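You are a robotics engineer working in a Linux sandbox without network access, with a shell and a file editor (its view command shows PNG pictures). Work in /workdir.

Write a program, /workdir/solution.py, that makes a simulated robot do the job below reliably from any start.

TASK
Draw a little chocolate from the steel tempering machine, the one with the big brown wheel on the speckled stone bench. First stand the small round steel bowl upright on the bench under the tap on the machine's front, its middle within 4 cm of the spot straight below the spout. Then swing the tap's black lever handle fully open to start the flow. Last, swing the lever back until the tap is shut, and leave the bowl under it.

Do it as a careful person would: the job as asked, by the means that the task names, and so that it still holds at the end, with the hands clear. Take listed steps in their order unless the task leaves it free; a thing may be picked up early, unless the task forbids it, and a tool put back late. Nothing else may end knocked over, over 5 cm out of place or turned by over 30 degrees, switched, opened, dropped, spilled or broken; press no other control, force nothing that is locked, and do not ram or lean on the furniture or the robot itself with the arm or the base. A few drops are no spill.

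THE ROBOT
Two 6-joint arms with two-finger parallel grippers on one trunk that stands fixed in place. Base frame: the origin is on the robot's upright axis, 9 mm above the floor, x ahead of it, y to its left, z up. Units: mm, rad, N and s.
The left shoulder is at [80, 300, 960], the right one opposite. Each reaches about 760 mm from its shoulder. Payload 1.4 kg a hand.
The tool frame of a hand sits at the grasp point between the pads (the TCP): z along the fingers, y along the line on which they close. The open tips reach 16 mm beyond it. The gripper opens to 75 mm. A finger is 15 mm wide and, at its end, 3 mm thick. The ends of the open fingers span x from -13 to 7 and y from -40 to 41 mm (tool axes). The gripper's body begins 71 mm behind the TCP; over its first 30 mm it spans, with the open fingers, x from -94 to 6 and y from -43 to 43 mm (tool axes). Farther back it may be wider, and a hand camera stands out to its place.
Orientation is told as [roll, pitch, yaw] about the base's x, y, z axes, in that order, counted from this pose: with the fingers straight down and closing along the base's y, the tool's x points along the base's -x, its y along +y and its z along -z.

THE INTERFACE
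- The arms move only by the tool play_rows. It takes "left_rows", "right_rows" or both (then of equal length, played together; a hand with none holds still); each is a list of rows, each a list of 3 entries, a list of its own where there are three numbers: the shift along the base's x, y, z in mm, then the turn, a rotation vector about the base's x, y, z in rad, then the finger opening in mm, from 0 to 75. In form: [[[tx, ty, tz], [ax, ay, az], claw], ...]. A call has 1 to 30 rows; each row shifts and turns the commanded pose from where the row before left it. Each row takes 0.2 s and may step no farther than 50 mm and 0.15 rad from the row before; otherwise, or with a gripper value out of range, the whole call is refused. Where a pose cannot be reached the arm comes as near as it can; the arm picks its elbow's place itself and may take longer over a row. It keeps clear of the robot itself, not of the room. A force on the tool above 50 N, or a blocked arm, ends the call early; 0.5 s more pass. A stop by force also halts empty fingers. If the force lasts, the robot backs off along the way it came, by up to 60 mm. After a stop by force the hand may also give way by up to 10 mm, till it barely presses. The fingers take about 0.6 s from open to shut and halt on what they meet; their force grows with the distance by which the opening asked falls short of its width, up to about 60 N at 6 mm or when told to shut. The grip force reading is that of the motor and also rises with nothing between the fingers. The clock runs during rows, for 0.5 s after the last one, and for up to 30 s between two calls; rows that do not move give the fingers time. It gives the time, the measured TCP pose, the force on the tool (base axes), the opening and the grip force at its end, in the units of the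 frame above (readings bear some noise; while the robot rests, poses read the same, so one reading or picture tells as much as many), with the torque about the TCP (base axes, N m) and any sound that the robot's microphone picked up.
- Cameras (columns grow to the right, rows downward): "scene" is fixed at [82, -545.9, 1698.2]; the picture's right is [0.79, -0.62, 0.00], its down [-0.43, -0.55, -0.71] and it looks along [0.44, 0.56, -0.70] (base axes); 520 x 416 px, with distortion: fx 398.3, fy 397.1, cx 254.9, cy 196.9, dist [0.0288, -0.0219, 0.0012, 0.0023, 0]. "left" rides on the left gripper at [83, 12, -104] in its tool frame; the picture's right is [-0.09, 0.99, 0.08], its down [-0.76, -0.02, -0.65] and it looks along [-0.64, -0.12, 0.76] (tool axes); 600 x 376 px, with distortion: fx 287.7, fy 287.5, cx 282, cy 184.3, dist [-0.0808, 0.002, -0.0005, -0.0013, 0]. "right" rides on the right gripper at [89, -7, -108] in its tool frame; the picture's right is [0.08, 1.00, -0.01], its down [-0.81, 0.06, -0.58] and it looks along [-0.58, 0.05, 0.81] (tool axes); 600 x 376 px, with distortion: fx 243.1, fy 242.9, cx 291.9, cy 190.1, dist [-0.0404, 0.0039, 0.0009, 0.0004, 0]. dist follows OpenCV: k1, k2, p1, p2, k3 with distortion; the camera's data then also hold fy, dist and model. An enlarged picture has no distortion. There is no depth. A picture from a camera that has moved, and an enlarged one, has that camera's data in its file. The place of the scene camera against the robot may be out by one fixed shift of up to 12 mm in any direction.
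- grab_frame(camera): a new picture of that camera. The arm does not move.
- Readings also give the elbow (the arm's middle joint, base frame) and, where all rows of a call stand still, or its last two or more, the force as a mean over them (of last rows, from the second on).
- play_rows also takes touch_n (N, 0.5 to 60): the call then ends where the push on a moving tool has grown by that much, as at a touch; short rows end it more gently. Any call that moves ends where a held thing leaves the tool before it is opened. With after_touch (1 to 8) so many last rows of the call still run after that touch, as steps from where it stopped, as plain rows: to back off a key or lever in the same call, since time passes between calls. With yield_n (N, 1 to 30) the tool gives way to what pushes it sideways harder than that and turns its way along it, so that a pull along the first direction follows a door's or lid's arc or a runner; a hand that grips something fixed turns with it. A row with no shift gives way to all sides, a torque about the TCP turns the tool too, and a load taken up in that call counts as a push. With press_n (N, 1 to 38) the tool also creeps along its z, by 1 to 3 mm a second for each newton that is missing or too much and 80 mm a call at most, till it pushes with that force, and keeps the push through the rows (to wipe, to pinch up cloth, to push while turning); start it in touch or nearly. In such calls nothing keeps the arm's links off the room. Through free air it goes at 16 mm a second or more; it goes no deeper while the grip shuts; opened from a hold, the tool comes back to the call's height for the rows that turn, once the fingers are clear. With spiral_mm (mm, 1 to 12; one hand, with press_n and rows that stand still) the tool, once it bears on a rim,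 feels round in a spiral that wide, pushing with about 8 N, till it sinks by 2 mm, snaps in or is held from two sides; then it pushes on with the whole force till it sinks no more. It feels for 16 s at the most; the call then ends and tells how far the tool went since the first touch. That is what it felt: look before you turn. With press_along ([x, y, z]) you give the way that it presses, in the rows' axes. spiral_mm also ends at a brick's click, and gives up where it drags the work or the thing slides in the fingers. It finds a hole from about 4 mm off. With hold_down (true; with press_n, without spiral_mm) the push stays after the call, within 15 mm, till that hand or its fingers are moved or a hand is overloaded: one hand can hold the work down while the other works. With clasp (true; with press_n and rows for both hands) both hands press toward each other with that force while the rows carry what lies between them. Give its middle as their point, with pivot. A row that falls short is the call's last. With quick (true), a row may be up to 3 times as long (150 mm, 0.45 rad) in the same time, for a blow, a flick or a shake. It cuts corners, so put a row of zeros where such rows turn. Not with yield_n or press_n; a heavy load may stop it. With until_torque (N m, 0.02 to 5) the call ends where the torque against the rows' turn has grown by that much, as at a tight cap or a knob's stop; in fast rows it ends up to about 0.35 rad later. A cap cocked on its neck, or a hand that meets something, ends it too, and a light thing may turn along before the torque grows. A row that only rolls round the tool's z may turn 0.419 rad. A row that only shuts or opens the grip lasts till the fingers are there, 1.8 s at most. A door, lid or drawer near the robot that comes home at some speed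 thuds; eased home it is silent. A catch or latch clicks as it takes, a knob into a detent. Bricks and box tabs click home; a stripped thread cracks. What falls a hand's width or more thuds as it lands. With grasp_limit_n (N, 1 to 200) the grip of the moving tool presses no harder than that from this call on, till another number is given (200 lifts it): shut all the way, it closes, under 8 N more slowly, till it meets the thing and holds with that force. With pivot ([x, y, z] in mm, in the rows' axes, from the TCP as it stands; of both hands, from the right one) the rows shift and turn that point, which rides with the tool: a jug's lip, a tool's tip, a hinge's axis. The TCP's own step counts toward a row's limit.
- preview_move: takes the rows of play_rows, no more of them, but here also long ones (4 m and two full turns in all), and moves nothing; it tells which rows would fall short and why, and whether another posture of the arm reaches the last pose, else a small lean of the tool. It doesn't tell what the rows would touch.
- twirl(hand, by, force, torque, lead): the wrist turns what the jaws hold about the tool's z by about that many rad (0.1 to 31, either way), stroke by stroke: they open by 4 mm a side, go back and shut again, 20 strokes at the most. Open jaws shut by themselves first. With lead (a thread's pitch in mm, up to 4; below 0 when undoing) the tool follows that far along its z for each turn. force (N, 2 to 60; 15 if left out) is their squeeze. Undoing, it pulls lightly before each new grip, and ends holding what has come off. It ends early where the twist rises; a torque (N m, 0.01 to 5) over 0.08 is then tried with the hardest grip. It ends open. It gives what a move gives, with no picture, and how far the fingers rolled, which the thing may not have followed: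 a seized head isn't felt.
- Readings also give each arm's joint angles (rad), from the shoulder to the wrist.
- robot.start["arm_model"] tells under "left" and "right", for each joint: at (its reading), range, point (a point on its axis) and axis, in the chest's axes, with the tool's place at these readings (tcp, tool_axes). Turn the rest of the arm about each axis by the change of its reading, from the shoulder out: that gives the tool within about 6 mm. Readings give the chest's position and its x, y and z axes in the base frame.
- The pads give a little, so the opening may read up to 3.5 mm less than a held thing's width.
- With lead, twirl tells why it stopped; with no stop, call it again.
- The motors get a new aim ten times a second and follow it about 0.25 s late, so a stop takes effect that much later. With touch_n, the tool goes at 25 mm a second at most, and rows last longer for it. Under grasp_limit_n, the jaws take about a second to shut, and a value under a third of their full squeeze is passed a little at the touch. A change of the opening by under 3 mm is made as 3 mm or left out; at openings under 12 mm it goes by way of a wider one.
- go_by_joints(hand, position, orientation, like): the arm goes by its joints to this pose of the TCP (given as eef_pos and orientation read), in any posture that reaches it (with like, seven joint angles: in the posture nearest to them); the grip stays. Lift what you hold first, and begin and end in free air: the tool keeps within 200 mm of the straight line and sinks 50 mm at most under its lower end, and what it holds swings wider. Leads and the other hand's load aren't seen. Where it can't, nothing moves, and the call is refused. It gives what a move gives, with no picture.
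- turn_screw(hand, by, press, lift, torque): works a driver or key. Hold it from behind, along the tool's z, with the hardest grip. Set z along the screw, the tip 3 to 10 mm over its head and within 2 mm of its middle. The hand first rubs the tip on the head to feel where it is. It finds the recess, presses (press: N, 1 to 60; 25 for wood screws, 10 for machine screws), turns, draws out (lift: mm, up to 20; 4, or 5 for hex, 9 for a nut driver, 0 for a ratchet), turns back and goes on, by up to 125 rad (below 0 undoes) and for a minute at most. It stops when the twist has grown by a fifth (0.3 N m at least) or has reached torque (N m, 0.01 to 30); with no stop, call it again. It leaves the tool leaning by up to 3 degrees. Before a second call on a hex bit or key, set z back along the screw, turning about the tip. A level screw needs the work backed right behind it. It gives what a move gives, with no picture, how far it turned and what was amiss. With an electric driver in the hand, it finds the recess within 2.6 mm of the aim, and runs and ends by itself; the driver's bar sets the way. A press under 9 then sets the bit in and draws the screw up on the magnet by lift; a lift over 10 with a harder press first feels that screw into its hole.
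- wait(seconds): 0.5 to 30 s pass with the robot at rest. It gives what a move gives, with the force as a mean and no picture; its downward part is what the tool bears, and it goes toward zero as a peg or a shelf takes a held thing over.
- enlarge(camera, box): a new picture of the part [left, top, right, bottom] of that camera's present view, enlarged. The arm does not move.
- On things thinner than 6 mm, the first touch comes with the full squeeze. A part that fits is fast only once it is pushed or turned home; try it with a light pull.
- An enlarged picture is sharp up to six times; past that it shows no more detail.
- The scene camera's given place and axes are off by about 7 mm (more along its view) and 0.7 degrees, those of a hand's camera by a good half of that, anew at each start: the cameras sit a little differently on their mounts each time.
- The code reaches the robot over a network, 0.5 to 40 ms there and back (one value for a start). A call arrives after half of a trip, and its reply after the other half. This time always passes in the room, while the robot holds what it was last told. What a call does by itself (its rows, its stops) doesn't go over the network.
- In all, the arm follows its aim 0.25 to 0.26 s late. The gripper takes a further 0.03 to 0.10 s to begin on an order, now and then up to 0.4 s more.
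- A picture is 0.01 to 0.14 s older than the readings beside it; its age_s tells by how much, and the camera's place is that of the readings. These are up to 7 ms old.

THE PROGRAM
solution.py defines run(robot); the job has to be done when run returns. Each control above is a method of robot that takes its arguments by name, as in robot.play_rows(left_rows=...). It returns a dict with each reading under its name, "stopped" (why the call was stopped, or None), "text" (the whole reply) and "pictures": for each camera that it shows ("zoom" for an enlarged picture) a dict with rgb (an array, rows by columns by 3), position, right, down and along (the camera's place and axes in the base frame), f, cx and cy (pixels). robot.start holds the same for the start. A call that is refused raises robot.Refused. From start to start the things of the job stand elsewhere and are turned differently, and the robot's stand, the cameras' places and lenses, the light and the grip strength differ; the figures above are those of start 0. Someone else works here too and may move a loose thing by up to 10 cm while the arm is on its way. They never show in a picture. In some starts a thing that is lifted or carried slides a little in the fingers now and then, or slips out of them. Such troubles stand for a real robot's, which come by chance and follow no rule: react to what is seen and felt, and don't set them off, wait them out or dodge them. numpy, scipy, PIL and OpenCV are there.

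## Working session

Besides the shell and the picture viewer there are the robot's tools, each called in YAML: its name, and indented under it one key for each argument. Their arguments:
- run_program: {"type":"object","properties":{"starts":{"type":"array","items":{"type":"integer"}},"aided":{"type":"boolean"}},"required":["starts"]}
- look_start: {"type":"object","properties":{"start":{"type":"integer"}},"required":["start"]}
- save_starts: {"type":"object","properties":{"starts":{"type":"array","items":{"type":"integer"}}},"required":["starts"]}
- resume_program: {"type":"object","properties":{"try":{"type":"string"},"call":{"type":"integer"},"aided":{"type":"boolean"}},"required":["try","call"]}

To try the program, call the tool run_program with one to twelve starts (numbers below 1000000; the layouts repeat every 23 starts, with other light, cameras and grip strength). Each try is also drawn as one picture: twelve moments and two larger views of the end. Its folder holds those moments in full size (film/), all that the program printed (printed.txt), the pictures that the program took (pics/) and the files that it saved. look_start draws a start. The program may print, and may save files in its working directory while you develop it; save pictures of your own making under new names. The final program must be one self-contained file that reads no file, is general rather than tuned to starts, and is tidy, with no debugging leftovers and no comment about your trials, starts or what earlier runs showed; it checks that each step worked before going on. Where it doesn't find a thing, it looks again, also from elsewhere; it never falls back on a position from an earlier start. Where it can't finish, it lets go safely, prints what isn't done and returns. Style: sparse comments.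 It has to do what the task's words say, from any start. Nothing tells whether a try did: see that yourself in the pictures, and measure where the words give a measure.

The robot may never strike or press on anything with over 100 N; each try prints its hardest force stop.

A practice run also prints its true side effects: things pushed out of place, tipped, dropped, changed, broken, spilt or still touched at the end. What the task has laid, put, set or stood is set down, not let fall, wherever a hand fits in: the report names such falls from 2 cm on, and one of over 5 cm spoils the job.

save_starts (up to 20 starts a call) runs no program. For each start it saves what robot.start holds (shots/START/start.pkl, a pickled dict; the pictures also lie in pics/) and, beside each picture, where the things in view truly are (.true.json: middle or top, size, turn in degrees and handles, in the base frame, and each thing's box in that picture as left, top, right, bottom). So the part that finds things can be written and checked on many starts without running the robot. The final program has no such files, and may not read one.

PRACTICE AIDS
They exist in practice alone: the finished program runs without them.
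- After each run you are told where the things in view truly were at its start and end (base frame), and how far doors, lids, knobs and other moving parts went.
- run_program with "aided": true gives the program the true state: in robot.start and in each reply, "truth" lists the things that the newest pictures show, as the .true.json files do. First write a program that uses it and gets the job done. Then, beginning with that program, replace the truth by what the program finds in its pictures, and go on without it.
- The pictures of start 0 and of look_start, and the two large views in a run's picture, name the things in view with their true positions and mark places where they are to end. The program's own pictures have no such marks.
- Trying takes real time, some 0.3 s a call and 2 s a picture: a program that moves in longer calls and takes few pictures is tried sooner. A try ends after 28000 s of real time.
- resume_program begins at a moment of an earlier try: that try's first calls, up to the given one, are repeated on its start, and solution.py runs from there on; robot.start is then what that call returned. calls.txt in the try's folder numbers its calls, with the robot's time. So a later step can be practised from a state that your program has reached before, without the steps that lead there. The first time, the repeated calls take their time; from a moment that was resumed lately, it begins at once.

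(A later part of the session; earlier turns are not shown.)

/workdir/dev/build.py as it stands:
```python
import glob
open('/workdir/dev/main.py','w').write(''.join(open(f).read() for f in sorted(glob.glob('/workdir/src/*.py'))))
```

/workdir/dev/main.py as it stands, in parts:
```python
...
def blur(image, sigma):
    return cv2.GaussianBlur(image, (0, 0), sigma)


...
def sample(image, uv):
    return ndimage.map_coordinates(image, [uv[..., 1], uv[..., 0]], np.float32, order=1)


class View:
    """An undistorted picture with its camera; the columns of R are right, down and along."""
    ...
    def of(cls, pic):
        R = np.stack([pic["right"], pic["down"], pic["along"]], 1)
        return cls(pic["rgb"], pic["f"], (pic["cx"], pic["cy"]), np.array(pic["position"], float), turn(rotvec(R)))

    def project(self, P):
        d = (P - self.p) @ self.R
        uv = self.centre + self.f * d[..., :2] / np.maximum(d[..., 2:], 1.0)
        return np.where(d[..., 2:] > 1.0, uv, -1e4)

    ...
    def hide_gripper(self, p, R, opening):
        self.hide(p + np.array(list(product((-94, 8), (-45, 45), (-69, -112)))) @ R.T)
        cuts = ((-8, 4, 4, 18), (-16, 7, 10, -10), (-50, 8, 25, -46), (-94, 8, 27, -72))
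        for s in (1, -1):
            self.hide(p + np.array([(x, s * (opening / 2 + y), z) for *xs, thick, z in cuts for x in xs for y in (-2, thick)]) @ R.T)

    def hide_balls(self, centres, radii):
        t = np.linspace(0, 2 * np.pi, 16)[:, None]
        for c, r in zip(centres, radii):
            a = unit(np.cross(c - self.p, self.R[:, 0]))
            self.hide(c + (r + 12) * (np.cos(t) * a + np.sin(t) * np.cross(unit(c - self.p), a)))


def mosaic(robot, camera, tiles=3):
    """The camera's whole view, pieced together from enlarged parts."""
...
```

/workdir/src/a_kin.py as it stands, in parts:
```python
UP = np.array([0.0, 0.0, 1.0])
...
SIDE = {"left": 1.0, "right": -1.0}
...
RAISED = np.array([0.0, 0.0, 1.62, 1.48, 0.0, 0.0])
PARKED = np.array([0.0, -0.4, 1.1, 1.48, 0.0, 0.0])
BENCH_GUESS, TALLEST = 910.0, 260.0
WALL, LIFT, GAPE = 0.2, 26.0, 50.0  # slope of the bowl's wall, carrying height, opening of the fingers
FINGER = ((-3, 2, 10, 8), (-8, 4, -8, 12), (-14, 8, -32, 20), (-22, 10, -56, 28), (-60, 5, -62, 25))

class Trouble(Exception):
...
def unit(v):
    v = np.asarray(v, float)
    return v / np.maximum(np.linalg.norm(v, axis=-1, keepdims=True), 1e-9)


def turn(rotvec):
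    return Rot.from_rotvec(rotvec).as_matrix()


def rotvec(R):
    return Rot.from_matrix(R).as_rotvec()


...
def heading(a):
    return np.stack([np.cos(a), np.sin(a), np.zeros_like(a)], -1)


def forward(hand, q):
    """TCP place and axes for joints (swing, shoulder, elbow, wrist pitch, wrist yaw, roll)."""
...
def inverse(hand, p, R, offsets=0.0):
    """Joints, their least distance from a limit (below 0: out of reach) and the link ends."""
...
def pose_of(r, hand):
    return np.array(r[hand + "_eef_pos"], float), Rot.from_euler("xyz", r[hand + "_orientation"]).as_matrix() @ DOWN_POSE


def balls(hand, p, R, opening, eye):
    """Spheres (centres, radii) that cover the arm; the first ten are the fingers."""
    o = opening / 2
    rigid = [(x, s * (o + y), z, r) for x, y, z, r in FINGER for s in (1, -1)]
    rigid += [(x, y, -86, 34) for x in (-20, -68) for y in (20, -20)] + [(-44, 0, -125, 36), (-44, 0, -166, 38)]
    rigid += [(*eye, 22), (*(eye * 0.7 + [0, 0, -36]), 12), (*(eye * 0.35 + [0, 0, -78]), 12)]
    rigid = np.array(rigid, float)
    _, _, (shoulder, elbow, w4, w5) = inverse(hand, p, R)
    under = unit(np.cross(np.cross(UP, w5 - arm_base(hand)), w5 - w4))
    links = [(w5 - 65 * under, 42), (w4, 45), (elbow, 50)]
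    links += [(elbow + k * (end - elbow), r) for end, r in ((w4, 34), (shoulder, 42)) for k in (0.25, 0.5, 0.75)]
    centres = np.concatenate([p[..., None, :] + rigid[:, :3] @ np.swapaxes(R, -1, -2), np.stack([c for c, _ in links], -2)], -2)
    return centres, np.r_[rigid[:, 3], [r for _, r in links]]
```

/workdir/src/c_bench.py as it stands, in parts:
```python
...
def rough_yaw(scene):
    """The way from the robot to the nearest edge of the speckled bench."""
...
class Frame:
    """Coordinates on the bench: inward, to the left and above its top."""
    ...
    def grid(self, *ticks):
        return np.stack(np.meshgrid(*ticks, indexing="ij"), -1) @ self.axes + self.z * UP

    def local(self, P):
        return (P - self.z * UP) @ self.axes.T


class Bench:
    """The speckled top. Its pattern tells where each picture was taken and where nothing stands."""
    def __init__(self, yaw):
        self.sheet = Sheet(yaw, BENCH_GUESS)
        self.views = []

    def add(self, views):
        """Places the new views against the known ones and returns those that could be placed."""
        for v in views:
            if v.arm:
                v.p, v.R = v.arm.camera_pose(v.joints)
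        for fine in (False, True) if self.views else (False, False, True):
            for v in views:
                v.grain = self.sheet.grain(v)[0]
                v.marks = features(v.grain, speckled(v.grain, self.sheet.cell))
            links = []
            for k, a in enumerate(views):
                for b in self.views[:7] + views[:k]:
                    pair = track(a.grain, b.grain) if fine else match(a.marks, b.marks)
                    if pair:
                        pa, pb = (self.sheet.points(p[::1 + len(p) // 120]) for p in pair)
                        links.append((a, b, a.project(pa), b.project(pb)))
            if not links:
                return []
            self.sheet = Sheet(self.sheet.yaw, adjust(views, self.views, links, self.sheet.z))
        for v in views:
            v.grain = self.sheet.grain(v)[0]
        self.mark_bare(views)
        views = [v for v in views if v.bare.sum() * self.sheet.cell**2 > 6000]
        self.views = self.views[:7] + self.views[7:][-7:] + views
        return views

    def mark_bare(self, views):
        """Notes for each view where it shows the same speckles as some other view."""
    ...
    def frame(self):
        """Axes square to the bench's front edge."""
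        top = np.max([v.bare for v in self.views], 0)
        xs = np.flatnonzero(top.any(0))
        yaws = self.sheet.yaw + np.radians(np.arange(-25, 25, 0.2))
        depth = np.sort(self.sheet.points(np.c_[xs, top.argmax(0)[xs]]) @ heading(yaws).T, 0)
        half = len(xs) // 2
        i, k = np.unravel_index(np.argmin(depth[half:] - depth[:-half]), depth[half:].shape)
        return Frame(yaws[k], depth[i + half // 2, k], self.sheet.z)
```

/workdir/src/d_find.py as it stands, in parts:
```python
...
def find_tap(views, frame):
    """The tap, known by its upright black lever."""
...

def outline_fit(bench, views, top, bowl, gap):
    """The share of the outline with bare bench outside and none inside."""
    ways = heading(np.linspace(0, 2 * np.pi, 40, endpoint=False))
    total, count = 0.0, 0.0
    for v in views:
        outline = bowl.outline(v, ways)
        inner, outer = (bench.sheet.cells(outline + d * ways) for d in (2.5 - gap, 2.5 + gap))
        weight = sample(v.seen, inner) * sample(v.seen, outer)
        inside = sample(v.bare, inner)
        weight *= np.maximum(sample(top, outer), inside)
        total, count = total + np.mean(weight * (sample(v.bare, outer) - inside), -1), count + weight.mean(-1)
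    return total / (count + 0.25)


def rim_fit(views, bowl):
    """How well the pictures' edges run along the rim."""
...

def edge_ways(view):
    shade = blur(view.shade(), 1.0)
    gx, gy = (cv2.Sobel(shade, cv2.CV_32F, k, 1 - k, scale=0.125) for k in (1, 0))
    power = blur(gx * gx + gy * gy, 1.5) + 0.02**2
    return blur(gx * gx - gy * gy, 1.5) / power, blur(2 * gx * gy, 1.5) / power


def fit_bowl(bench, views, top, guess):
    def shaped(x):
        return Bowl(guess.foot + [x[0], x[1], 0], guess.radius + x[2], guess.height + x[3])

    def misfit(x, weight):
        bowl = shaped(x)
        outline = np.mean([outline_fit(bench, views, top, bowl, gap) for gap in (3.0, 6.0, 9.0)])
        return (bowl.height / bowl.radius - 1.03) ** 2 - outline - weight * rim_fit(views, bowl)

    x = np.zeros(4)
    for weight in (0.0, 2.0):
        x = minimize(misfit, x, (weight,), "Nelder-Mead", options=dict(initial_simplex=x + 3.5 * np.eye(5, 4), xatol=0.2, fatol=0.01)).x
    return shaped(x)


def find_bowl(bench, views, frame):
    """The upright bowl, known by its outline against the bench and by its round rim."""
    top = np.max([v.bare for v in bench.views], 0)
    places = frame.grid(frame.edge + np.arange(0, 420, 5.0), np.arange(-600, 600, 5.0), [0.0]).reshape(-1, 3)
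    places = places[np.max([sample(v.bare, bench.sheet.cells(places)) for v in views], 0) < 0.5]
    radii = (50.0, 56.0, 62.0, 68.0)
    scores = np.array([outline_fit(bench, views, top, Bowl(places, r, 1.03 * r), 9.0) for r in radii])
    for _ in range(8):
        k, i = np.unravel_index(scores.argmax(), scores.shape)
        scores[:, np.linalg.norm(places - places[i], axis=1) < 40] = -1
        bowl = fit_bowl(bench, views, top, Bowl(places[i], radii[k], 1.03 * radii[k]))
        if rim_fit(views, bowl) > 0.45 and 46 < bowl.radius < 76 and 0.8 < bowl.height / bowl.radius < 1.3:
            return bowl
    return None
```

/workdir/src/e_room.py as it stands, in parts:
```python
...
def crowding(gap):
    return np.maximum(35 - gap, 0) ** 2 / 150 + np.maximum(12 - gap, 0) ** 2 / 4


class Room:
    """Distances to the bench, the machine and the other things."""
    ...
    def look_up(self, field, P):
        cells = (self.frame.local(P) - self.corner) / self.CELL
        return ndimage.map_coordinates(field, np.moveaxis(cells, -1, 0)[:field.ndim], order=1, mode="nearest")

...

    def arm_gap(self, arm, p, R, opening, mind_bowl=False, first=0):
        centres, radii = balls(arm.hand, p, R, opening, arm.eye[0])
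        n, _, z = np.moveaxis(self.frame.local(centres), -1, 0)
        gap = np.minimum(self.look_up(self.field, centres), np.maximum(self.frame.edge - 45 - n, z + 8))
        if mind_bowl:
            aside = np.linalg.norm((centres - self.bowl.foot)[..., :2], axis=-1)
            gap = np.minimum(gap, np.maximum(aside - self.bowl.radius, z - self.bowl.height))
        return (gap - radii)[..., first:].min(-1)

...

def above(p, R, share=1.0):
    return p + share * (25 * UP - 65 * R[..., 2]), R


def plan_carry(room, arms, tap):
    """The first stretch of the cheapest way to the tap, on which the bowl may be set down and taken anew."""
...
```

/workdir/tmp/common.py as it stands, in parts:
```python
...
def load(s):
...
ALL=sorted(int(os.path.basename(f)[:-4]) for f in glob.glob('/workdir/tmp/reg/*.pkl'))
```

```bash
cd /workdir && sed -i 's/^BENCH_GUESS, TALLEST = 910.0, 260.0/BENCH_GUESS, TALLEST, SIDE_WALL = 910.0, 260.0, 490.0/' src/a_kin.py && python dev/build.py; cd tmp; (python w8.py 1 2 3 5 6 7 8 9 10 11 12 > /tmp/r1.txt 2>&1 & python w8.py 13 14 15 16 17 18 19 20 21 22 23 27 > /tmp/r2.txt 2>&1; wait); cat /tmp/r1.txt /tmp/r2.txt
```

```text
1 left cost 1291 tilt 0.90 -1 az [213. 213.] end [-12.   0.] edge 110 gap bowl 28 arm 32 39 22 margin 0.05 t 0.5
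2 left cost 1654 tilt 0.90 -1 az [205. 205.] end [-12.   0.] edge 92 gap bowl 19 arm 21 28 11 margin 0.20 t 1.3
3 left cost 1410 tilt 0.90 -1 az [230. 210.] end [-12.  -0.] edge 88 gap bowl 25 arm 29 35 21 margin 0.38 t 0.9
5 right cost 1287 tilt 0.90 1 az [161. 161.] end [-12.   0.] edge 100 gap bowl 23 arm 32 33 25 margin 1.03 t 0.7
6 right cost 1331 tilt 0.90 1 az [160. 160.] end [-12.   0.] edge 98 gap bowl 25 arm 31 40 23 margin 0.43 t 0.5
7 left cost 1673 tilt 0.90 -1 az [224. 204.] end [-12.   0.] edge 96 gap bowl 18 arm 25 27 15 margin 0.75 t 2.4
8 left cost 4393 tilt 0.75 -1 az [219. 219.] end [-110.   42.] edge -55 gap bowl 23 arm 38 30 30 margin 0.40 t 1.3
8 right cost 1452 tilt 0.90 1 az [139. 139.] end [-12.   0.] edge 56 gap bowl 25 arm 21 28 11 margin 0.54 t 0.6
9 left cost 1450 tilt 0.90 -1 az [195. 195.] end [-12.  -0.] edge 100 gap bowl 19 arm 23 33 15 margin 0.31 t 1.1
10 left cost 1942 tilt 0.90 -1 az [229. 209.] end [-12.  14.] edge 89 gap bowl 24 arm 24 34 15 margin 0.16 t 1.5
11 left cost 1428 tilt 0.90 -1 az [207. 207.] end [-12.  -0.] edge 107 gap bowl 7 arm 32 34 23 margin 0.35 t 1.1
12 right cost 1385 tilt 0.90 1 az [169. 169.] end [-12.   0.] edge 93 gap bowl 23 arm 27 39 21 margin 0.97 t 0.8
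13 right cost 1618 tilt 0.90 -1 az [253. 253.] end [-12.  -0.] edge 94 gap bowl 3 arm 21 30 11 margin 0.05 t 0.7
14 right cost 1784 tilt 0.90 -1 az [244. 224.] end [-12.   0.] edge 109 gap bowl 17 arm 19 23 9 margin 0.52 t 1.0
15 left cost 2420 tilt 0.90 -1 az [209. 209.] end [-54.  84.] edge 117 gap bowl 34 arm 61 35 35 margin 0.25 t 0.8
15 right cost 1419 tilt 0.90 1 az [149. 149.] end [-12.   0.] edge 117 gap bowl 24 arm 23 35 14 margin 0.06 t 0.6
16 right cost 1494 tilt 0.90 1 az [159. 159.] end [-12.   0.] edge 132 gap bowl 6 arm 28 41 20 margin 0.46 t 0.9
17 left cost 3552 tilt 0.90 -1 az [241. 221.] end [-12.   0.] edge -31 gap bowl 12 arm 23 22 13 margin 0.20 t 1.4
18 left cost 1296 tilt -0.30 -1 az [138. 138.] end [-12.   0.] edge 105 gap bowl 19 arm 35 27 27 margin 0.44 t 0.8
19 left cost 2736 tilt 0.55 -1 az [215. 215.] end [-81. 112.] edge 91 gap bowl 6 arm 46 31 31 margin 0.39 t 1.3
19 right cost 1648 tilt 0.90 1 az [145. 145.] end [-12.   0.] edge 91 gap bowl 12 arm 22 34 12 margin 0.06 t 0.7
20 left cost 1279 tilt -0.30 -1 az [128. 128.] end [-12.   0.] edge 99 gap bowl 24 arm 30 30 30 margin 0.33 t 0.6
21 right cost 1316 tilt 0.90 1 az [152. 152.] end [-12.   0.] edge 107 gap bowl 24 arm 31 31 21 margin 0.50 t 0.7
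22 right cost 1295 tilt 0.90 1 az [167. 167.] end [-12.   0.] edge 96 gap bowl 25 arm 29 39 22 margin 0.89 t 0.5
23 left cost 2390 tilt 0.75 -1 az [224. 224.] end [-93. 126.] edge 95 gap bowl 82 arm 67 37 37 margin 0.39 t 0.9
23 right cost 1376 tilt 0.90 1 az [134. 134.] end [-12.   0.] edge 95 gap bowl 22 arm 28 33 19 margin 0.42 t 0.6
27 left cost 2375 tilt 0.75 -1 az [243. 243.] end [-138.   98.] edge 58 gap bowl 26 arm 70 42 42 margin 0.53 t 0.8
27 right cost 1290 tilt 0.90 1 az [153. 153.] end [-12.   0.] edge 58 gap bowl 25 arm 36 44 29 margin 0.15 t 0.5
```

```bash
cd /workdir && python - <<'E'
s=open('src/e_room.py').read()
old=s[s.index("    def arm_gap"):s.index("def above")]
new='''    def arm_gap(self, arm, p, R, opening, lowest=-8.0):
        centres, radii = balls(arm.hand, p, R, opening, arm.eye[0])
        n, _, z = np.moveaxis(self.frame.local(centres), -1, 0)
        gap = np.minimum(self.look_up(self.field, centres), np.maximum(self.frame.edge - 45 - n, z - lowest))
        return (gap - radii).min(-1)

    def strain(self, arm, p, R, *how):
        """The cost of poses that are near things or near the end of the arm's reach."""
        margin = arm.solve(p, R)[1]
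        cost = np.full(margin.shape, np.inf)
        fine = margin > 0.04
        if fine.any():
            cost[fine] = crowding(self.arm_gap(arm, p[fine], R[fine], *how)) + 200 * np.maximum(0.3 - margin[fine], 0) ** 2
        return cost

    def route(self, arm, goal):
        """A posture on the way to the goal that keeps the empty arm clear."""
        start = arm.joints()
        middle = (start + goal) / 2
        via = middle + np.random.default_rng(0).normal(size=(400, 6)) * np.linspace(0, 0.6, 400)[:, None]
        share = np.linspace(0, 1, 16)[:, None, None]
        cost = 0
        for end in (start, goal):
            q = via + share * (end - via)
            p, R = forward(arm.hand, q + arm.flaw[:6])
            gap = self.arm_gap(arm, p, R, GAPE, self.bowl.height - 20)
            cramped = (inverse(arm.hand, *forward(arm.hand, q))[1] < 0.03) | (p[..., 0] < 120)
            cost += np.linalg.norm(end - via, axis=1) * np.mean(1 + crowding(gap - 20) + 500 * cramped, 0)
        return via[np.argmin(cost)]


'''
s=s.replace(old,new).replace("25 * UP - 65","32 * UP - 62")
s+='''

def lever_pose(tap, angle, pitch, skew, follow):
    """The tool's pose that pinches the lever at the given angle."""
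    lever = tap.lever(angle)
    dip = (pitch - follow * np.clip(angle, 0, OPEN))[..., None]
    z = np.cos(dip) * heading(tap.frame.yaw + skew) - np.sin(dip) * UP
    y = unit(np.cross(lever, z))
    return tap.pivot + 0.8 * tap.length * lever + 5 * z, np.stack([np.cross(y, z), y, z], -1)


def plan_lever(room, arms, tap):
    best = (np.inf, None, None)
    for arm, *hold in product(arms, np.arange(-0.15, 0.7, 0.15), np.arange(-0.6, 0.61, 0.15), (0.25, 0.5, 0.75)):
        pitch, skew, follow = hold
        if pitch - follow * OPEN > -0.4:
            p, R = lever_pose(tap, np.array([0.0, -0.2, 0.0, OPEN / 2, OPEN + 0.3]), *hold)
            p[0] -= STAND_OFF * R[0, :, 2]
            cost = room.strain(arm, p, R, GAPE, room.bowl.height, False).mean() + 8 * skew**2 + abs(pitch - 0.3) + abs(follow - 0.5)
            best = min(best, (cost, arm, hold), key=lambda option: option[0])
    if best[1] is None:
        raise Trouble("no arm can reach the lever")
    room.note = best  #DEBUG
    return best[1:]
'''
s=s.replace("opening, lowest=-8.0):","opening, lowest=-8.0, fingers=True):").replace("return (gap - radii).min(-1)","return (gap - radii)[..., 0 if fingers else 8:].min(-1)")
open('src/e_room.py','w').write(s)
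s=open('src/a_kin.py').read()
s=s.replace("FINGER = (","OPEN, STAND_OFF = 0.87, 75.0  # about how far the lever swings, and where the hand pauses before it\nFINGER = (",1)
s=s.replace("; the first ten are the fingers.",", beginning at the fingertips.")
open('src/a_kin.py','w').write(s)
s=open('src/d_find.py').read()
old=s[s.index("def edge_ways"):s.index("def fit_bowl")]
new='''def edge_ways(view, z):
    """The direction of the picture's edges, as cosine and sine of the doubled angle."""
    size = np.clip(0.45 * view.f / max(view.p[2] - z, 100), 1.0, 4.0)
    shade = blur(view.shade(), size)
    gx, gy = (cv2.Sobel(shade, cv2.CV_32F, k, 1 - k, scale=size / 8) for k in (1, 0))
    power = blur(gx * gx + gy * gy, 1.5 * size) + 0.02**2
    return blur(gx * gx - gy * gy, 1.5 * size) / power, blur(2 * gx * gy, 1.5 * size) / power


'''
s=s.replace(old,new)
s=s.replace("def fit_bowl(bench, views, top, guess):\n","def fit_bowl(bench, views, guess, known_size=False):\n").replace("bench, views, top,","bench, views,").replace("sample(top, outer)","sample(bench.top, outer)").replace("    top = np.max([v.bare for v in bench.views], 0)\n","")
s=s.replace("        return (bowl.height / bowl.radius - 1.03) ** 2 - outline","        odd = x[2:] @ x[2:] / 20 if known_size else (bowl.height / bowl.radius - 1.03) ** 2\n        return odd - outline")
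open('src/d_find.py','w').write(s)
s=open('src/c_bench.py').read()
s=s.replace("        self.views = []\n","        self.views, self.top = [], np.zeros(self.sheet.size[::-1], np.uint8)\n").replace("        return views\n\n    def mark","        self.top = np.max([self.top] + [v.bare for v in views], 0)\n        return views\n\n    def mark")
s=s.replace("        top = np.max([v.bare for v in self.views], 0)\n        xs = np.flatnonzero(top.any(0))","        xs = np.flatnonzero(self.top.any(0))").replace("np.c_[xs, top.argmax","np.c_[xs, self.top.argmax")
open('src/c_bench.py','w').write(s)
E
cat > src/f_arm.py <<'E'


class Arm:
    """p and R are the pose last commanded, as the motors count; flaw and drift lead from there to the true pose."""

    def __init__(self, robot, hand):
        self.robot, self.hand, self.reply = robot, hand, robot.start
        self.p, self.R = self.read()
        self.opening = 75.0
        self.lens = View.of(robot.start["pictures"][hand])
        self.eye = (self.R.T @ (self.lens.p - self.p), self.R.T @ self.lens.R)
        self.flaw, self.drift = np.zeros(12), np.zeros(3)

    def read(self):
        return pose_of(self.reply, self.hand)

    def width(self):
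        return self.reply[self.hand + "_opening"]

    def force(self):
        return np.array(self.reply[self.hand + "_force"])

    def joints(self):
        return inverse(self.hand, self.p, self.R)[0]

    def pose(self):
        p, R = forward(self.hand, inverse(self.hand, *self.read())[0] + self.flaw[:6])
        return p + self.drift, R

    def solve(self, p, R):
        return inverse(self.hand, p - self.drift, R, self.flaw[:6])[:2]

    def camera_pose(self, q):
        p, R = forward(self.hand, q + self.flaw[:6])
        return p + R @ (self.eye[0] + self.flaw[6:9]), R @ turn(self.flaw[9:]) @ self.eye[1]

    def play(self, poses, step, opening=None, **options):
        """Plays the poses and tells whether the arm got through them."""
        if opening is not None:
            self.opening = float(opening)
        rows = []
        for p, R in poses:
            shift, twist = p - self.p, rotvec(R @ self.R.T)
            n = int(max(1, np.ceil(np.linalg.norm(shift) / step), np.ceil(np.linalg.norm(twist) / 0.145)))
            rows += [[(shift / n).tolist(), (twist / n).tolist(), self.opening]] * n
            self.p, self.R = p, R
        for i in range(0, len(rows), 30):
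            self.reply = self.robot.play_rows(**{self.hand + "_rows": rows[i:i + 30]}, **options)
            if self.reply["stopped"] or "out of reach" in self.reply["text"]:
                self.p, self.R = self.read()
                return False
        return True

    def swing(self, *goals, opening=None):
        start, poses = self.joints(), []
        for q in goals:
            n = 1 + int(np.linalg.norm(q - start) / 0.12)
            poses += zip(*forward(self.hand, np.linspace(start, q, n + 1)[1:]))
            start = q
        return self.play(poses + poses[-1:], 48.0, opening)

    def move(self, poses, step=15.0):
        return self.play([forward(self.hand, self.solve(p, R)[0]) for p, R in poses], step)

    def settle(self, p, R, step=12.0):
        """Goes to the pose and makes up for what friction holds the arm back."""
        lag = np.zeros(3)
        for _ in range(3):
            if not self.move([(p + lag, R)], step):
                return False
            if np.linalg.norm(p - self.pose()[0]) < 2.5:
                break
            lag = np.clip(lag + p - self.pose()[0], -12, 12)
        return True

    def fingers(self, opening, **options):
        self.play([(self.p, self.R)] * 4, 1.0, opening, **options)
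        return self.width()

    def travel(self, room, q, opening):
        return self.swing(room.route(self, q), q, opening=opening)

    def high_postures(self, yaw, targets):
        """Postures well above the bench, each with its camera's place and which of the targets that takes in."""
        h, w = self.lens.rgb.shape[:2]
        for swing, bend, roll in product(np.arange(-1.2, 1.21, 0.2), np.arange(-1.2, 1.21, 0.2), (-1.95, -1.55, 1.55, 1.95)):
            q = np.array([swing, -0.12, 0.7, 1.48, bend, roll])
            p, R = forward(self.hand, q + self.flaw[:6])
            view = View(self.lens.rgb[:1, :1], self.lens.f, self.lens.centre, *self.camera_pose(q))
            ends = np.array([p, view.p])
            bounds = np.array([heading(yaw), heading(yaw + np.pi / 2), [0, -SIDE[self.hand], 0], [-1, 0, 0]])
            if (ends @ bounds.T < [480, SIDE_WALL - 40, -20, -30]).all():
                uv, tip = view.project(targets), view.project(p + 16 * R[:, 2])
                inside = np.minimum(uv, [w, min(h, tip[1] + 0.35 * view.f)] - uv).min(-1)
                inside = np.minimum(inside, np.abs(uv[:, 0] - tip[0]) - 0.8 * (uv[:, 1] - tip[1]))
                yield q, view.p, np.clip(inside / 30, 0, 1)

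    def lookouts(self, yaw, count):
        """High postures that between them take in the bench and the tap."""
        frame = Frame(yaw, 0.0, BENCH_GUESS)
        targets = np.r_[frame.grid((470, 570, 670, 770), np.linspace(-330, 510, 13), (-60, 70)).reshape(-1, 3),
                        frame.grid([680], np.linspace(-200, 150, 8), (120, 210, 300, 390)).reshape(-1, 3)]
        options, chosen = list(self.high_postures(yaw, targets)), []

        def gain(option):
            _, eye, seen = option
            new = np.prod([1 - s * np.interp(np.linalg.norm(eye - e), [0, 300], [0.95, 0.5]) for _, e, s in chosen], 0)
            return np.sum(seen * new / np.linalg.norm(targets - eye, axis=1))

        for _ in range(count):
            chosen.append(max(options, key=gain))
        return [q for q, _, _ in chosen]
E
cat > src/g_job.py <<'E'


class Job:
    def __init__(self, robot):
        self.robot = robot
        self.arms = [Arm(robot, hand) for hand in SIDE]
        self.bench = self.tap = self.bowl = self.room = None

    def snap(self, holder=None):
        view = mosaic(self.robot, holder.hand if holder else "scene")
        for arm in self.arms:
            if arm is holder:
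                R = view.R @ arm.eye[1].T
                p = view.p - R @ arm.eye[0]
                view.arm, view.joints = arm, inverse(arm.hand, p, R)[0]
                view.hide_gripper(p, R, arm.width())
            else:
                view.hide_balls(*balls(arm.hand, *arm.pose(), arm.width(), arm.eye[0]))
        return view

    def place_views(self, views):
        views = self.bench.add(views)
        for v in views:
            v.edges = edge_ways(v, self.bench.sheet.z)
        return views

    def raise_arms(self):
        for arm in self.arms:
            keep = arm.joints() * [1, 0, 0, 0, 0, 1]
            arm.swing(RAISED + keep, PARKED + keep, PARKED, opening=0)

    def park(self, arm):
        arm.drift = np.zeros(3)
        if not any(arm.travel(self.room, PARKED, arm.opening) for _ in range(3)):
            raise Trouble(f"the {arm.hand} arm can't get back")

    def survey(self):
        """Finds the bench, the tap, the bowl and what stands near; looks from other places if that fails."""
        for attempt in range(4):
            views = [self.snap()]
            if self.tap is None:
                yaw = rough_yaw(views[0])
                self.bench = Bench((0.0, 0.0, 0.7, -0.7)[attempt] if yaw is None or attempt > 1 else yaw)
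            for arm in self.arms:
                postures = arm.lookouts(self.tap.frame.yaw if self.tap else self.bench.sheet.yaw, 3 + 2 * attempt)[-4:]
                for q in sorted(postures, key=lambda q: q[5]):
                    arm.swing(q, opening=0)
                    views.append(self.snap(arm))
                arm.swing(PARKED)
            views = self.place_views(views)
            if len(views) > 2:
                self.tap = self.tap or find_tap(views, self.bench.frame())
                self.bowl = self.tap and find_bowl(self.bench, views, self.tap.frame)
                if self.bowl:
                    self.room = Room(self.bench, views, self.tap, self.bowl)
                    return
        raise Trouble("the bowl isn't to be seen" if self.tap else "the tap isn't to be seen")

    def look_close(self, arm):
        """Checks the hand's place against the bench and tells how far the bowl is from where it was seen."""
        views = self.place_views([self.snap(), self.snap(arm)])
        if not views:
            return None
        if views[-1].arm:
            arm.drift = views[-1].p - arm.camera_pose(views[-1].joints)[0]
        bowl = fit_bowl(self.bench, views, self.bowl, True)
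        print("close", len(views), arm.drift, bowl.foot - self.bowl.foot, [round(rim_fit([v], bowl), 2) for v in views])  #DEBUG
        return bowl.foot - self.bowl.foot if rim_fit(views, bowl) > 0.35 else None

    def carry(self):
        """Brings the bowl one stretch nearer to the tap, or leaves it where it is if it has moved or slips."""
        arm, poses = plan_carry(self.room, self.arms, self.tap)
        print("plan", arm.hand, np.round(self.room.note[:3], 2), self.room.note[3][[0, -1]])  #DEBUG
        if arm.travel(self.room, arm.solve(*above(*poses[0]))[0], GAPE):
            shift = self.look_close(arm)
            if shift is not None and np.linalg.norm(shift) < 10:
                poses = [(p + shift * k, R) for (p, R), k in zip(poses, np.linspace(1, 0, len(poses)))]
                held = arm.settle(*above(*poses[0], 0.7)) and arm.settle(*poses[0]) and 0.8 < arm.fingers(0, grasp_limit_n=200) < 15
                if held:
                    arm.move([(p + LIFT * UP, R) for p, R in poses], 14.0)
                    p, R = arm.pose()
                    if arm.width() > 0.8:
                        arm.settle(*(poses[-1] if np.linalg.norm((p - poses[-1][0])[:2]) < 15 else (np.r_[p[:2], poses[0][0][2]], R)), 8.0)
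                arm.fingers(GAPE - 10)
                arm.move([above(*arm.pose())])
        self.park(arm)

    def place_bowl(self):
        for _ in range(9):
            self.survey()
            if np.linalg.norm(self.bowl.foot - self.tap.spot) < 30:
                return
            self.carry()
        raise Trouble("the bowl didn't come to stand under the tap")

    def draw(self):
        tap = self.tap
        arm, hold = plan_lever(self.room, self.arms, tap)
        print("lever", arm.hand, np.round(hold, 2))  #DEBUG
        p, R = lever_pose(tap, np.float64(0.0), *hold)
        arm.travel(self.room, arm.solve(p - STAND_OFF * R[:, 2], R)[0], GAPE)
        arm.settle(p - STAND_OFF * R[:, 2], R)
        return arm, hold
E
python dev/build.py; cat > tmp/w9.py <<'E'
from reg2 import *
for s in ALL:
    arms,tap,room=pickle.load(open(f'/workdir/tmp/reg2/room{s}.pk','rb'))
    for a in arms.values(): a.drift=np.zeros(3); a.p,a.R=forward(a.hand,PARKED)
    t=time.time(); arm,hold=plan_lever(room,list(arms.values()),tap)
    p,R=lever_pose(tap,np.array([0,0,OPEN+.3]),*hold); p[0]-=STAND_OFF*R[0,:,2]
    o=''
    a2,poses=plan_carry(room,list(arms.values()),tap)
    for a,q in ((arm,arm.solve(p[0],R[0])[0]),(a2,a2.solve(*above(*poses[0]))[0]),(a2,a2.solve(*above(*poses[-1]))[0])):
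        via=room.route(a,q); Q=np.r_[np.linspace(PARKED,via,30),np.linspace(via,q,30)]
        g=room.arm_gap(a,*forward(a.hand,Q+a.flaw[:6]),GAPE,room.bowl.height); o+=' | %.1f %d %d'%(np.linalg.norm(via-(q+PARKED)/2),g.min(),g[-1])
    print(s,arm.hand,'%.1f'%room.note[0],'%.2f %.2f %.2f'%tuple(hold),'m %.2f %.2f %.2f'%tuple(arm.solve(p,R)[1]),o,a2.hand,room.note[1] if 0 else '')
E
cd tmp; sed -i 's/a2,poses=plan_carry(room,list(arms.values()),tap)/note=room.note; a2,poses=plan_carry(room,list(arms.values()),tap); room.note=note/' w9.py; python w9.py
```

```text
1 left 2.4 -0.15 -0.30 0.25 m 0.94 0.30 0.81  | 0.1 34 34 | 0.0 34 34 | 0.0 34 34 left 
2 right 1.1 0.15 0.00 0.25 m 0.87 0.38 0.82  | 0.4 31 31 | 0.0 34 34 | 0.1 34 34 left 
3 left 0.4 0.30 0.00 0.50 m 0.89 1.12 0.65  | 0.1 33 33 | 0.0 33 33 | 0.1 33 33 left 
5 right 0.6 0.30 0.00 0.50 m 0.77 0.66 0.80  | 0.2 33 33 | 0.0 31 31 | 0.0 31 31 right 
6 right 1.1 0.00 0.00 0.25 m 0.40 0.53 0.49  | 0.4 33 33 | 0.0 35 35 | 0.0 35 35 right 
7 right 0.4 0.45 0.00 0.50 m 0.82 0.43 0.74  | 0.2 32 32 | 0.0 35 35 | 0.2 35 35 left 
8 right 1.2 0.15 0.00 0.25 m 0.87 0.35 0.92  | 0.3 31 31 | 0.0 42 42 | 0.1 42 42 left 
9 right 0.9 0.15 0.00 0.25 m 0.94 0.44 0.89  | 0.2 32 32 | 0.0 36 36 | 0.1 36 36 left 
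10 right 1.1 0.00 0.00 0.25 m 0.99 0.59 0.74  | 0.4 33 33 | 0.0 35 35 | 0.0 35 35 left 
11 left 1.2 -0.15 0.00 0.25 m 0.88 0.45 0.53  | 0.4 34 34 | 0.1 36 36 | 0.0 36 36 left 
12 right 0.7 0.30 0.00 0.50 m 0.46 0.36 0.66  | 0.4 29 29 | 0.0 35 35 | 0.1 35 35 right 
13 right 1.4 -0.15 0.15 0.25 m 0.96 0.45 0.55  | 0.3 33 33 | 0.0 35 35 | 0.6 31 31 right 
14 right 0.7 0.30 0.00 0.50 m 1.00 0.64 0.55  | 0.3 28 28 | 0.0 30 30 | 0.2 30 30 right 
15 right 1.4 -0.15 0.00 0.25 m 0.96 0.48 0.54  | 0.3 32 32 | 0.0 36 36 | 0.0 36 36 left 
16 right 0.7 0.30 0.00 0.50 m 0.55 0.50 0.70  | 0.4 29 29 | 0.0 36 36 | 0.3 35 35 right 
17 left 0.5 0.30 0.00 0.50 m 0.68 0.83 0.64  | 0.3 30 30 | 0.6 36 36 | 0.1 36 36 left 
18 left 0.5 0.45 0.00 0.50 m 0.81 0.80 0.69  | 0.1 31 31 | 0.0 50 50 | 0.3 36 36 left 
19 right 1.7 -0.15 0.00 0.25 m 0.92 0.46 0.52  | 0.6 31 31 | 0.0 47 47 | 0.0 47 47 left 
20 left 0.5 0.30 0.00 0.50 m 0.66 0.78 0.61  | 0.3 30 30 | 0.0 35 35 | 0.2 35 35 left 
21 right 0.9 0.00 0.00 0.25 m 1.04 0.57 0.79  | 0.3 35 35 | 0.0 31 31 | 0.1 31 31 right 
22 right 0.7 0.15 0.00 0.50 m 0.55 0.35 0.62  | 0.4 32 32 | 0.0 35 35 | 0.0 35 35 right 
23 right 1.1 0.00 0.15 0.25 m 0.96 0.43 0.84  | 0.3 35 35 | 0.0 42 42 | 0.0 42 42 left 
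27 right 3.6 -0.15 0.30 0.25 m 0.88 0.24 0.87  | 0.3 34 34 | 0.0 42 42 | 0.0 42 42 left 
```

```bash
cd /workdir && cat > dev/proxy.py <<'E'
import numpy as np, time, sys
np.set_printoptions(precision=1,suppress=True,linewidth=220)
class Proxy:
    def __init__(s,robot):
        s._r=robot; s.start=robot.start; s.Refused=robot.Refused; s.f=open('log.txt','w'); s.n=0; s.t0=time.time()
    def log(s,*a): print(*a,file=s.f,flush=True)
    def truth(s,name):
        for c in ('scene','left','right'):
            for t in s.grab_frame(camera=c).get('truth',[]):
                if t['name'].endswith(name): return t
    def __getattr__(s,name):
        fn=getattr(s._r,name)
        def call(**k):
            r=fn(**k); s.n+=1
            if name=='play_rows':
                h='left' if 'left_rows' in k else 'right'; rows=k[h+'_rows']
                fr=sys._getframe(1); names=[]
                while fr and len(names)<4: names.append(fr.f_code.co_name); fr=fr.f_back
                arm=sys._getframe(1).f_locals.get('self')
                s.log(s.n,'t%.1f'%r['t'],h,'<'.join(names[1:]),len(rows),np.array(r[h+'_eef_pos']),'lag',np.array(r[h+'_eef_pos'])-arm.p,'F',np.array(r[h+'_force']),r[h+'_opening'],r[h+'_grasp_force'],r['stopped'] or '',*[l for l in r['text'].split('\n') if not l.startswith(('left_','right_','t:','chest','left joints','right joints'))])
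            return r
        return call
E
cat > solution.py <<'E'
import sys; sys.path.insert(0,'/workdir/dev')
import main, pickle
from main import *
from proxy import Proxy
def run(robot):
    robot=Proxy(robot); main.print=robot.log
    job=Job(robot); job.raise_arms(); job.place_bowl()
    tap=job.tap
    robot.log('placed',tap.frame.axes@(job.bowl.foot-tap.spot))
    arm,hold=job.draw()
    V=[job.snap(arm)]
    P=lambda a:lever_pose(tap,np.float64(a),*hold)
    arm.settle(*P(0)); V.append(job.snap(arm))
    def state(w):
        d=tap.frame.axes@(arm.pose()[0]-5*arm.pose()[1][:,2]-tap.pivot); t=robot.truth('machine tap')
        robot.log('   ',w,'angle %.1f r %.1f'%(np.degrees(np.arctan2(-d[0],d[2])),np.hypot(d[0],d[2])),'true',t and t['now'])
    arm.fingers(0,grasp_limit_n=200); state('grip')
    for a in (0.3,0.6,0.87,1.05,1.25,1.45):
        p,R=P(min(a,0.87)); p=p+max(0,a-0.87)*0.8*tap.length*tap.lever(0.87+np.pi/2)
        arm.move([(p,R)],12); state(a)
    for a in (0.87,0.4,0,-0.2,-0.35):
        arm.move([P(a)],12); state(a)
    arm.move([arm.pose()]); arm.fingers(GAPE); state('open')
    p,R=P(0); arm.move([(p-STAND_OFF*R[:,2],R)]); job.park(arm)
    for v in V: v.p,v.R=arm.camera_pose(v.joints); v.arm=None
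    pickle.dump((tap,V),open('lever.pkl','wb'))
E
```

```text
(no output)
```

run_program:
  starts: [21,23,3,1]
  aided: true

```text
start 21: the program ran to its end; ended at 179 s after 230 calls; force stops 1, the hardest at 55 N; side effects: none; picture: runs/012_start21/film.png
truly, at the start (base frame, mm): ganache bowl middle [613.0, -56.0, 952.0], turned 96.0 degrees; spot under the chocolate tap top [685.0, -168.0, 921.0], turned -92.0 degrees; chocolate tempering machine tap middle [695.0, -169.0, 1161.0], turned to 0.0 degrees (shut 0.0, open 50.0); ingredient box middle [591.0, -399.0, 1009.0], turned 65.0 degrees; tea caddy middle [628.0, 207.0, 998.0], turned 177.0 degrees; chocolate bench second drawer middle [673.0, -499.0, 793.0], slid to 0.0 (shut 0.0, open 361.0); filled chocolate mould middle [615.0, -606.0, 931.0], turned 103.0 degrees; extract bottle middle [702.0, 95.0, 978.0], turned 57.0 degrees; chocolate bench first drawer middle [688.0, 8.0, 793.0], slid to 0.0 (shut 0.0, open 361.0); couverture block middle [814.0, -419.0, 935.0], turned 128.0 degrees; chocolate tempering machine heat dial middle [753.0, 86.0, 1013.0], turned to 60.0 degrees (shut 0.0, open 120.0)
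truly, at the end (base frame, mm): ganache bowl middle [675.0, -167.0, 952.0], turned 96.0 degrees; chocolate tempering machine tap middle [695.0, -169.0, 1161.0], turned to 0.0 degrees (shut 0.0, open 50.0); ingredient box middle [591.0, -399.0, 1009.0], turned 65.0 degrees
truly, parts that move: chocolate tempering machine tap turns from 0 (shut) to 50 (open) degrees: 0 at the start, 0 to 50 on the way, 0 at the end; chocolate bench second drawer slides from 0 (shut) to 361 (open) mm: 0 at the start, 0 to 0 on the way, 0 at the end; chocolate bench first drawer slides from 0 (shut) to 361 (open) mm: 0 at the start, 0 to 0 on the way, 0 at the end; chocolate tempering machine heat dial turns from 0 (shut) to 120 (open) degrees: 60 at the start, 60 to 60 on the way, 60 at the end; chocolate tempering machine wheel switch turns from 0 (shut) to 90 (open) degrees: 0 at the start, 0 to 0 on the way, 0 at the end; ice cream churn stop button slides from 0 (shut) to 4 (open) mm: -0 at the start, -0 to -0 on the way, -0 at the end; ice cream churn start button slides from 0 (shut) to 4 (open) mm: -0 at the start, -0 to -0 on the way, -0 at the end; chocolate tempering machine wheel turns from 0 (shut) to 360 (open) degrees: -0 at the start, -0 to -0 on the way, -0 at the end

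start 23: the program ran to its end; ended at 324 s after 450 calls; force stops 2, the hardest at 51 N; side effects: none; picture: runs/012_start23/film.png
truly, at the start (base frame, mm): ganache bowl middle [603.0, 186.0, 955.0], turned 77.0 degrees; spot under the chocolate tap top [679.0, -103.0, 924.0], turned -93.0 degrees; chocolate tempering machine tap middle [689.0, -104.0, 1166.0], turned to 0.0 degrees (shut 0.0, open 50.0); extract bottle middle [536.0, -261.0, 978.0], turned 116.0 degrees; filled chocolate mould middle [611.0, -367.0, 934.0], turned 68.0 degrees; tumbler middle [749.0, 299.0, 971.0], turned -176.0 degrees; chocolate bench first drawer middle [686.0, 76.0, 794.0], slid to 0.0 (shut 0.0, open 365.0); chocolate bench second drawer middle [658.0, -437.0, 794.0], slid to 0.0 (shut 0.0, open 365.0); chocolate tempering machine heat dial middle [754.0, 152.0, 1017.0], turned to 60.0 degrees (shut 0.0, open 120.0); chocolate tempering machine wheel switch middle [750.0, 64.0, 1017.0], turned to 0.0 degrees (shut 0.0, open 90.0)
truly, at the end (base frame, mm): ganache bowl middle [667.0, -103.0, 955.0], turned 77.0 degrees; spot under the chocolate tap top [679.0, -103.0, 924.0], turned -93.0 degrees; chocolate tempering machine tap middle [689.0, -104.0, 1166.0], turned to 0.0 degrees (shut 0.0, open 50.0); extract bottle middle [536.0, -261.0, 978.0], turned 116.0 degrees; ice cream churn stop button middle [162.0, 697.0, 1330.0], slid to -0.0 (shut 0.0, open 4.0)
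truly, parts that move: chocolate tempering machine tap turns from 0 (shut) to 50 (open) degrees: 0 at the start, 0 to 0 on the way, 0 at the end; chocolate bench first drawer slides from 0 (shut) to 365 (open) mm: 0 at the start, 0 to 0 on the way, 0 at the end; chocolate bench second drawer slides from 0 (shut) to 365 (open) mm: 0 at the start, 0 to 0 on the way, 0 at the end; chocolate tempering machine heat dial turns from 0 (shut) to 120 (open) degrees: 60 at the start, 60 to 60 on the way, 60 at the end; chocolate tempering machine wheel switch turns from 0 (shut) to 90 (open) degrees: 0 at the start, 0 to 0 on the way, 0 at the end; ice cream churn stop button slides from 0 (shut) to 4 (open) mm: -0 at the start, -0 to -0 on the way, -0 at the end

start 3: the program ran to its end; ended at 179 s after 230 calls; force stops 1, the hardest at 58 N; side effects: none; picture: runs/012_start3/film.png
truly, at the start (base frame, mm): ganache bowl middle [184.0, 625.0, 967.0], turned 150.0 degrees; spot under the chocolate tap top [376.0, 581.0, 936.0], turned -40.0 degrees; chocolate tempering machine tap middle [382.0, 588.0, 1178.0], turned to 0.0 degrees (shut 0.0, open 50.0); filled chocolate mould middle [602.0, 339.0, 946.0], turned 150.0 degrees; chocolate bench second drawer middle [614.0, 379.0, 806.0], slid to 0.0 (shut 0.0, open 341.0); couverture block middle [642.0, 533.0, 950.0], turned 173.0 degrees; vibrating table speed dial middle [805.0, 234.0, 985.0], turned to 0.0 degrees (shut 0.0, open 120.0)
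truly, at the end (base frame, mm): ganache bowl middle [367.0, 573.0, 967.0], turned 126.0 degrees; spot under the chocolate tap top [376.0, 581.0, 936.0], turned -40.0 degrees; chocolate tempering machine tap middle [381.0, 588.0, 1178.0], turned to 1.6 degrees (shut 0.0, open 50.0)
truly, parts that move: chocolate tempering machine tap turns from 0 (shut) to 50 (open) degrees: 0 at the start, 0 to 50 on the way, 1.6 at the end; chocolate bench second drawer slides from 0 (shut) to 341 (open) mm: 0 at the start, 0 to 0 on the way, 0 at the end; vibrating table speed dial turns from 0 (shut) to 120 (open) degrees: 0 at the start, 0 to 0 on the way, 0 at the end; chocolate tempering machine wheel switch turns from 0 (shut) to 90 (open) degrees: 0 at the start, 0 to 0 on the way, 0 at the end; chocolate tempering machine heat dial turns from 0 (shut) to 120 (open) degrees: 60 at the start, 60 to 60 on the way, 60 at the end; chocolate bench first drawer slides from 0 (shut) to 341 (open) mm: 0 at the start, 0 to 0 on the way, 0 at the end; chocolate tempering machine wheel turns from 0 (shut) to 360 (open) degrees: -0 at the start, -0 to -0 on the way, -0 at the end

start 1: the program ran to its end; ended at 180 s after 229 calls; force stops 1, the hardest at 64 N; side effects: none; picture: runs/012_start1/film.png
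truly, at the start (base frame, mm): ganache bowl middle [582.0, 159.0, 1013.0], turned 88.0 degrees; chocolate tempering machine tap middle [677.0, 87.0, 1237.0], turned to 0.0 degrees (shut 0.0, open 50.0); filled chocolate mould middle [658.0, -362.0, 991.0], turned 73.0 degrees; jam jar middle [558.0, -99.0, 1029.0], turned 68.0 degrees; chocolate bench second drawer middle [704.0, -243.0, 843.0], slid to 0.0 (shut 0.0, open 362.0); chocolate bench first drawer middle [643.0, 262.0, 843.0], slid to 0.0 (shut 0.0, open 362.0); jam jar middle [747.0, -116.0, 1029.0], turned 127.0 degrees; vibrating table speed dial middle [746.0, -494.0, 1033.0], turned to 0.0 degrees (shut 0.0, open 120.0); chocolate tempering machine heat dial middle [697.0, 348.0, 1079.0], turned to 60.0 degrees (shut 0.0, open 120.0); chocolate tempering machine wheel switch middle [707.0, 262.0, 1079.0], turned to -0.0 degrees (shut 0.0, open 90.0)
truly, at the end (base frame, mm): ganache bowl middle [655.0, 90.0, 1013.0], turned 93.0 degrees; spot under the chocolate tap top [667.0, 86.0, 980.0], turned -83.0 degrees; chocolate tempering machine tap middle [677.0, 87.0, 1237.0], turned to 0.1 degrees (shut 0.0, open 50.0); jam jar middle [558.0, -99.0, 1029.0], turned 68.0 degrees
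truly, parts that move: chocolate tempering machine tap turns from 0 (shut) to 50 (open) degrees: 0 at the start, 0 to 50 on the way, 0.1 at the end; chocolate bench second drawer slides from 0 (shut) to 362 (open) mm: 0 at the start, 0 to 0 on the way, 0 at the end; chocolate bench first drawer slides from 0 (shut) to 362 (open) mm: 0 at the start, 0 to 0 on the way, 0 at the end; vibrating table speed dial turns from 0 (shut) to 120 (open) degrees: 0 at the start, 0 to 0 on the way, 0 at the end; chocolate tempering machine heat dial turns from 0 (shut) to 120 (open) degrees: 60 at the start, 60 to 60 on the way, 60 at the end; chocolate tempering machine wheel switch turns from 0 (shut) to 90 (open) degrees: -0 at the start, -0 to -0 on the way, -0 at the end
```

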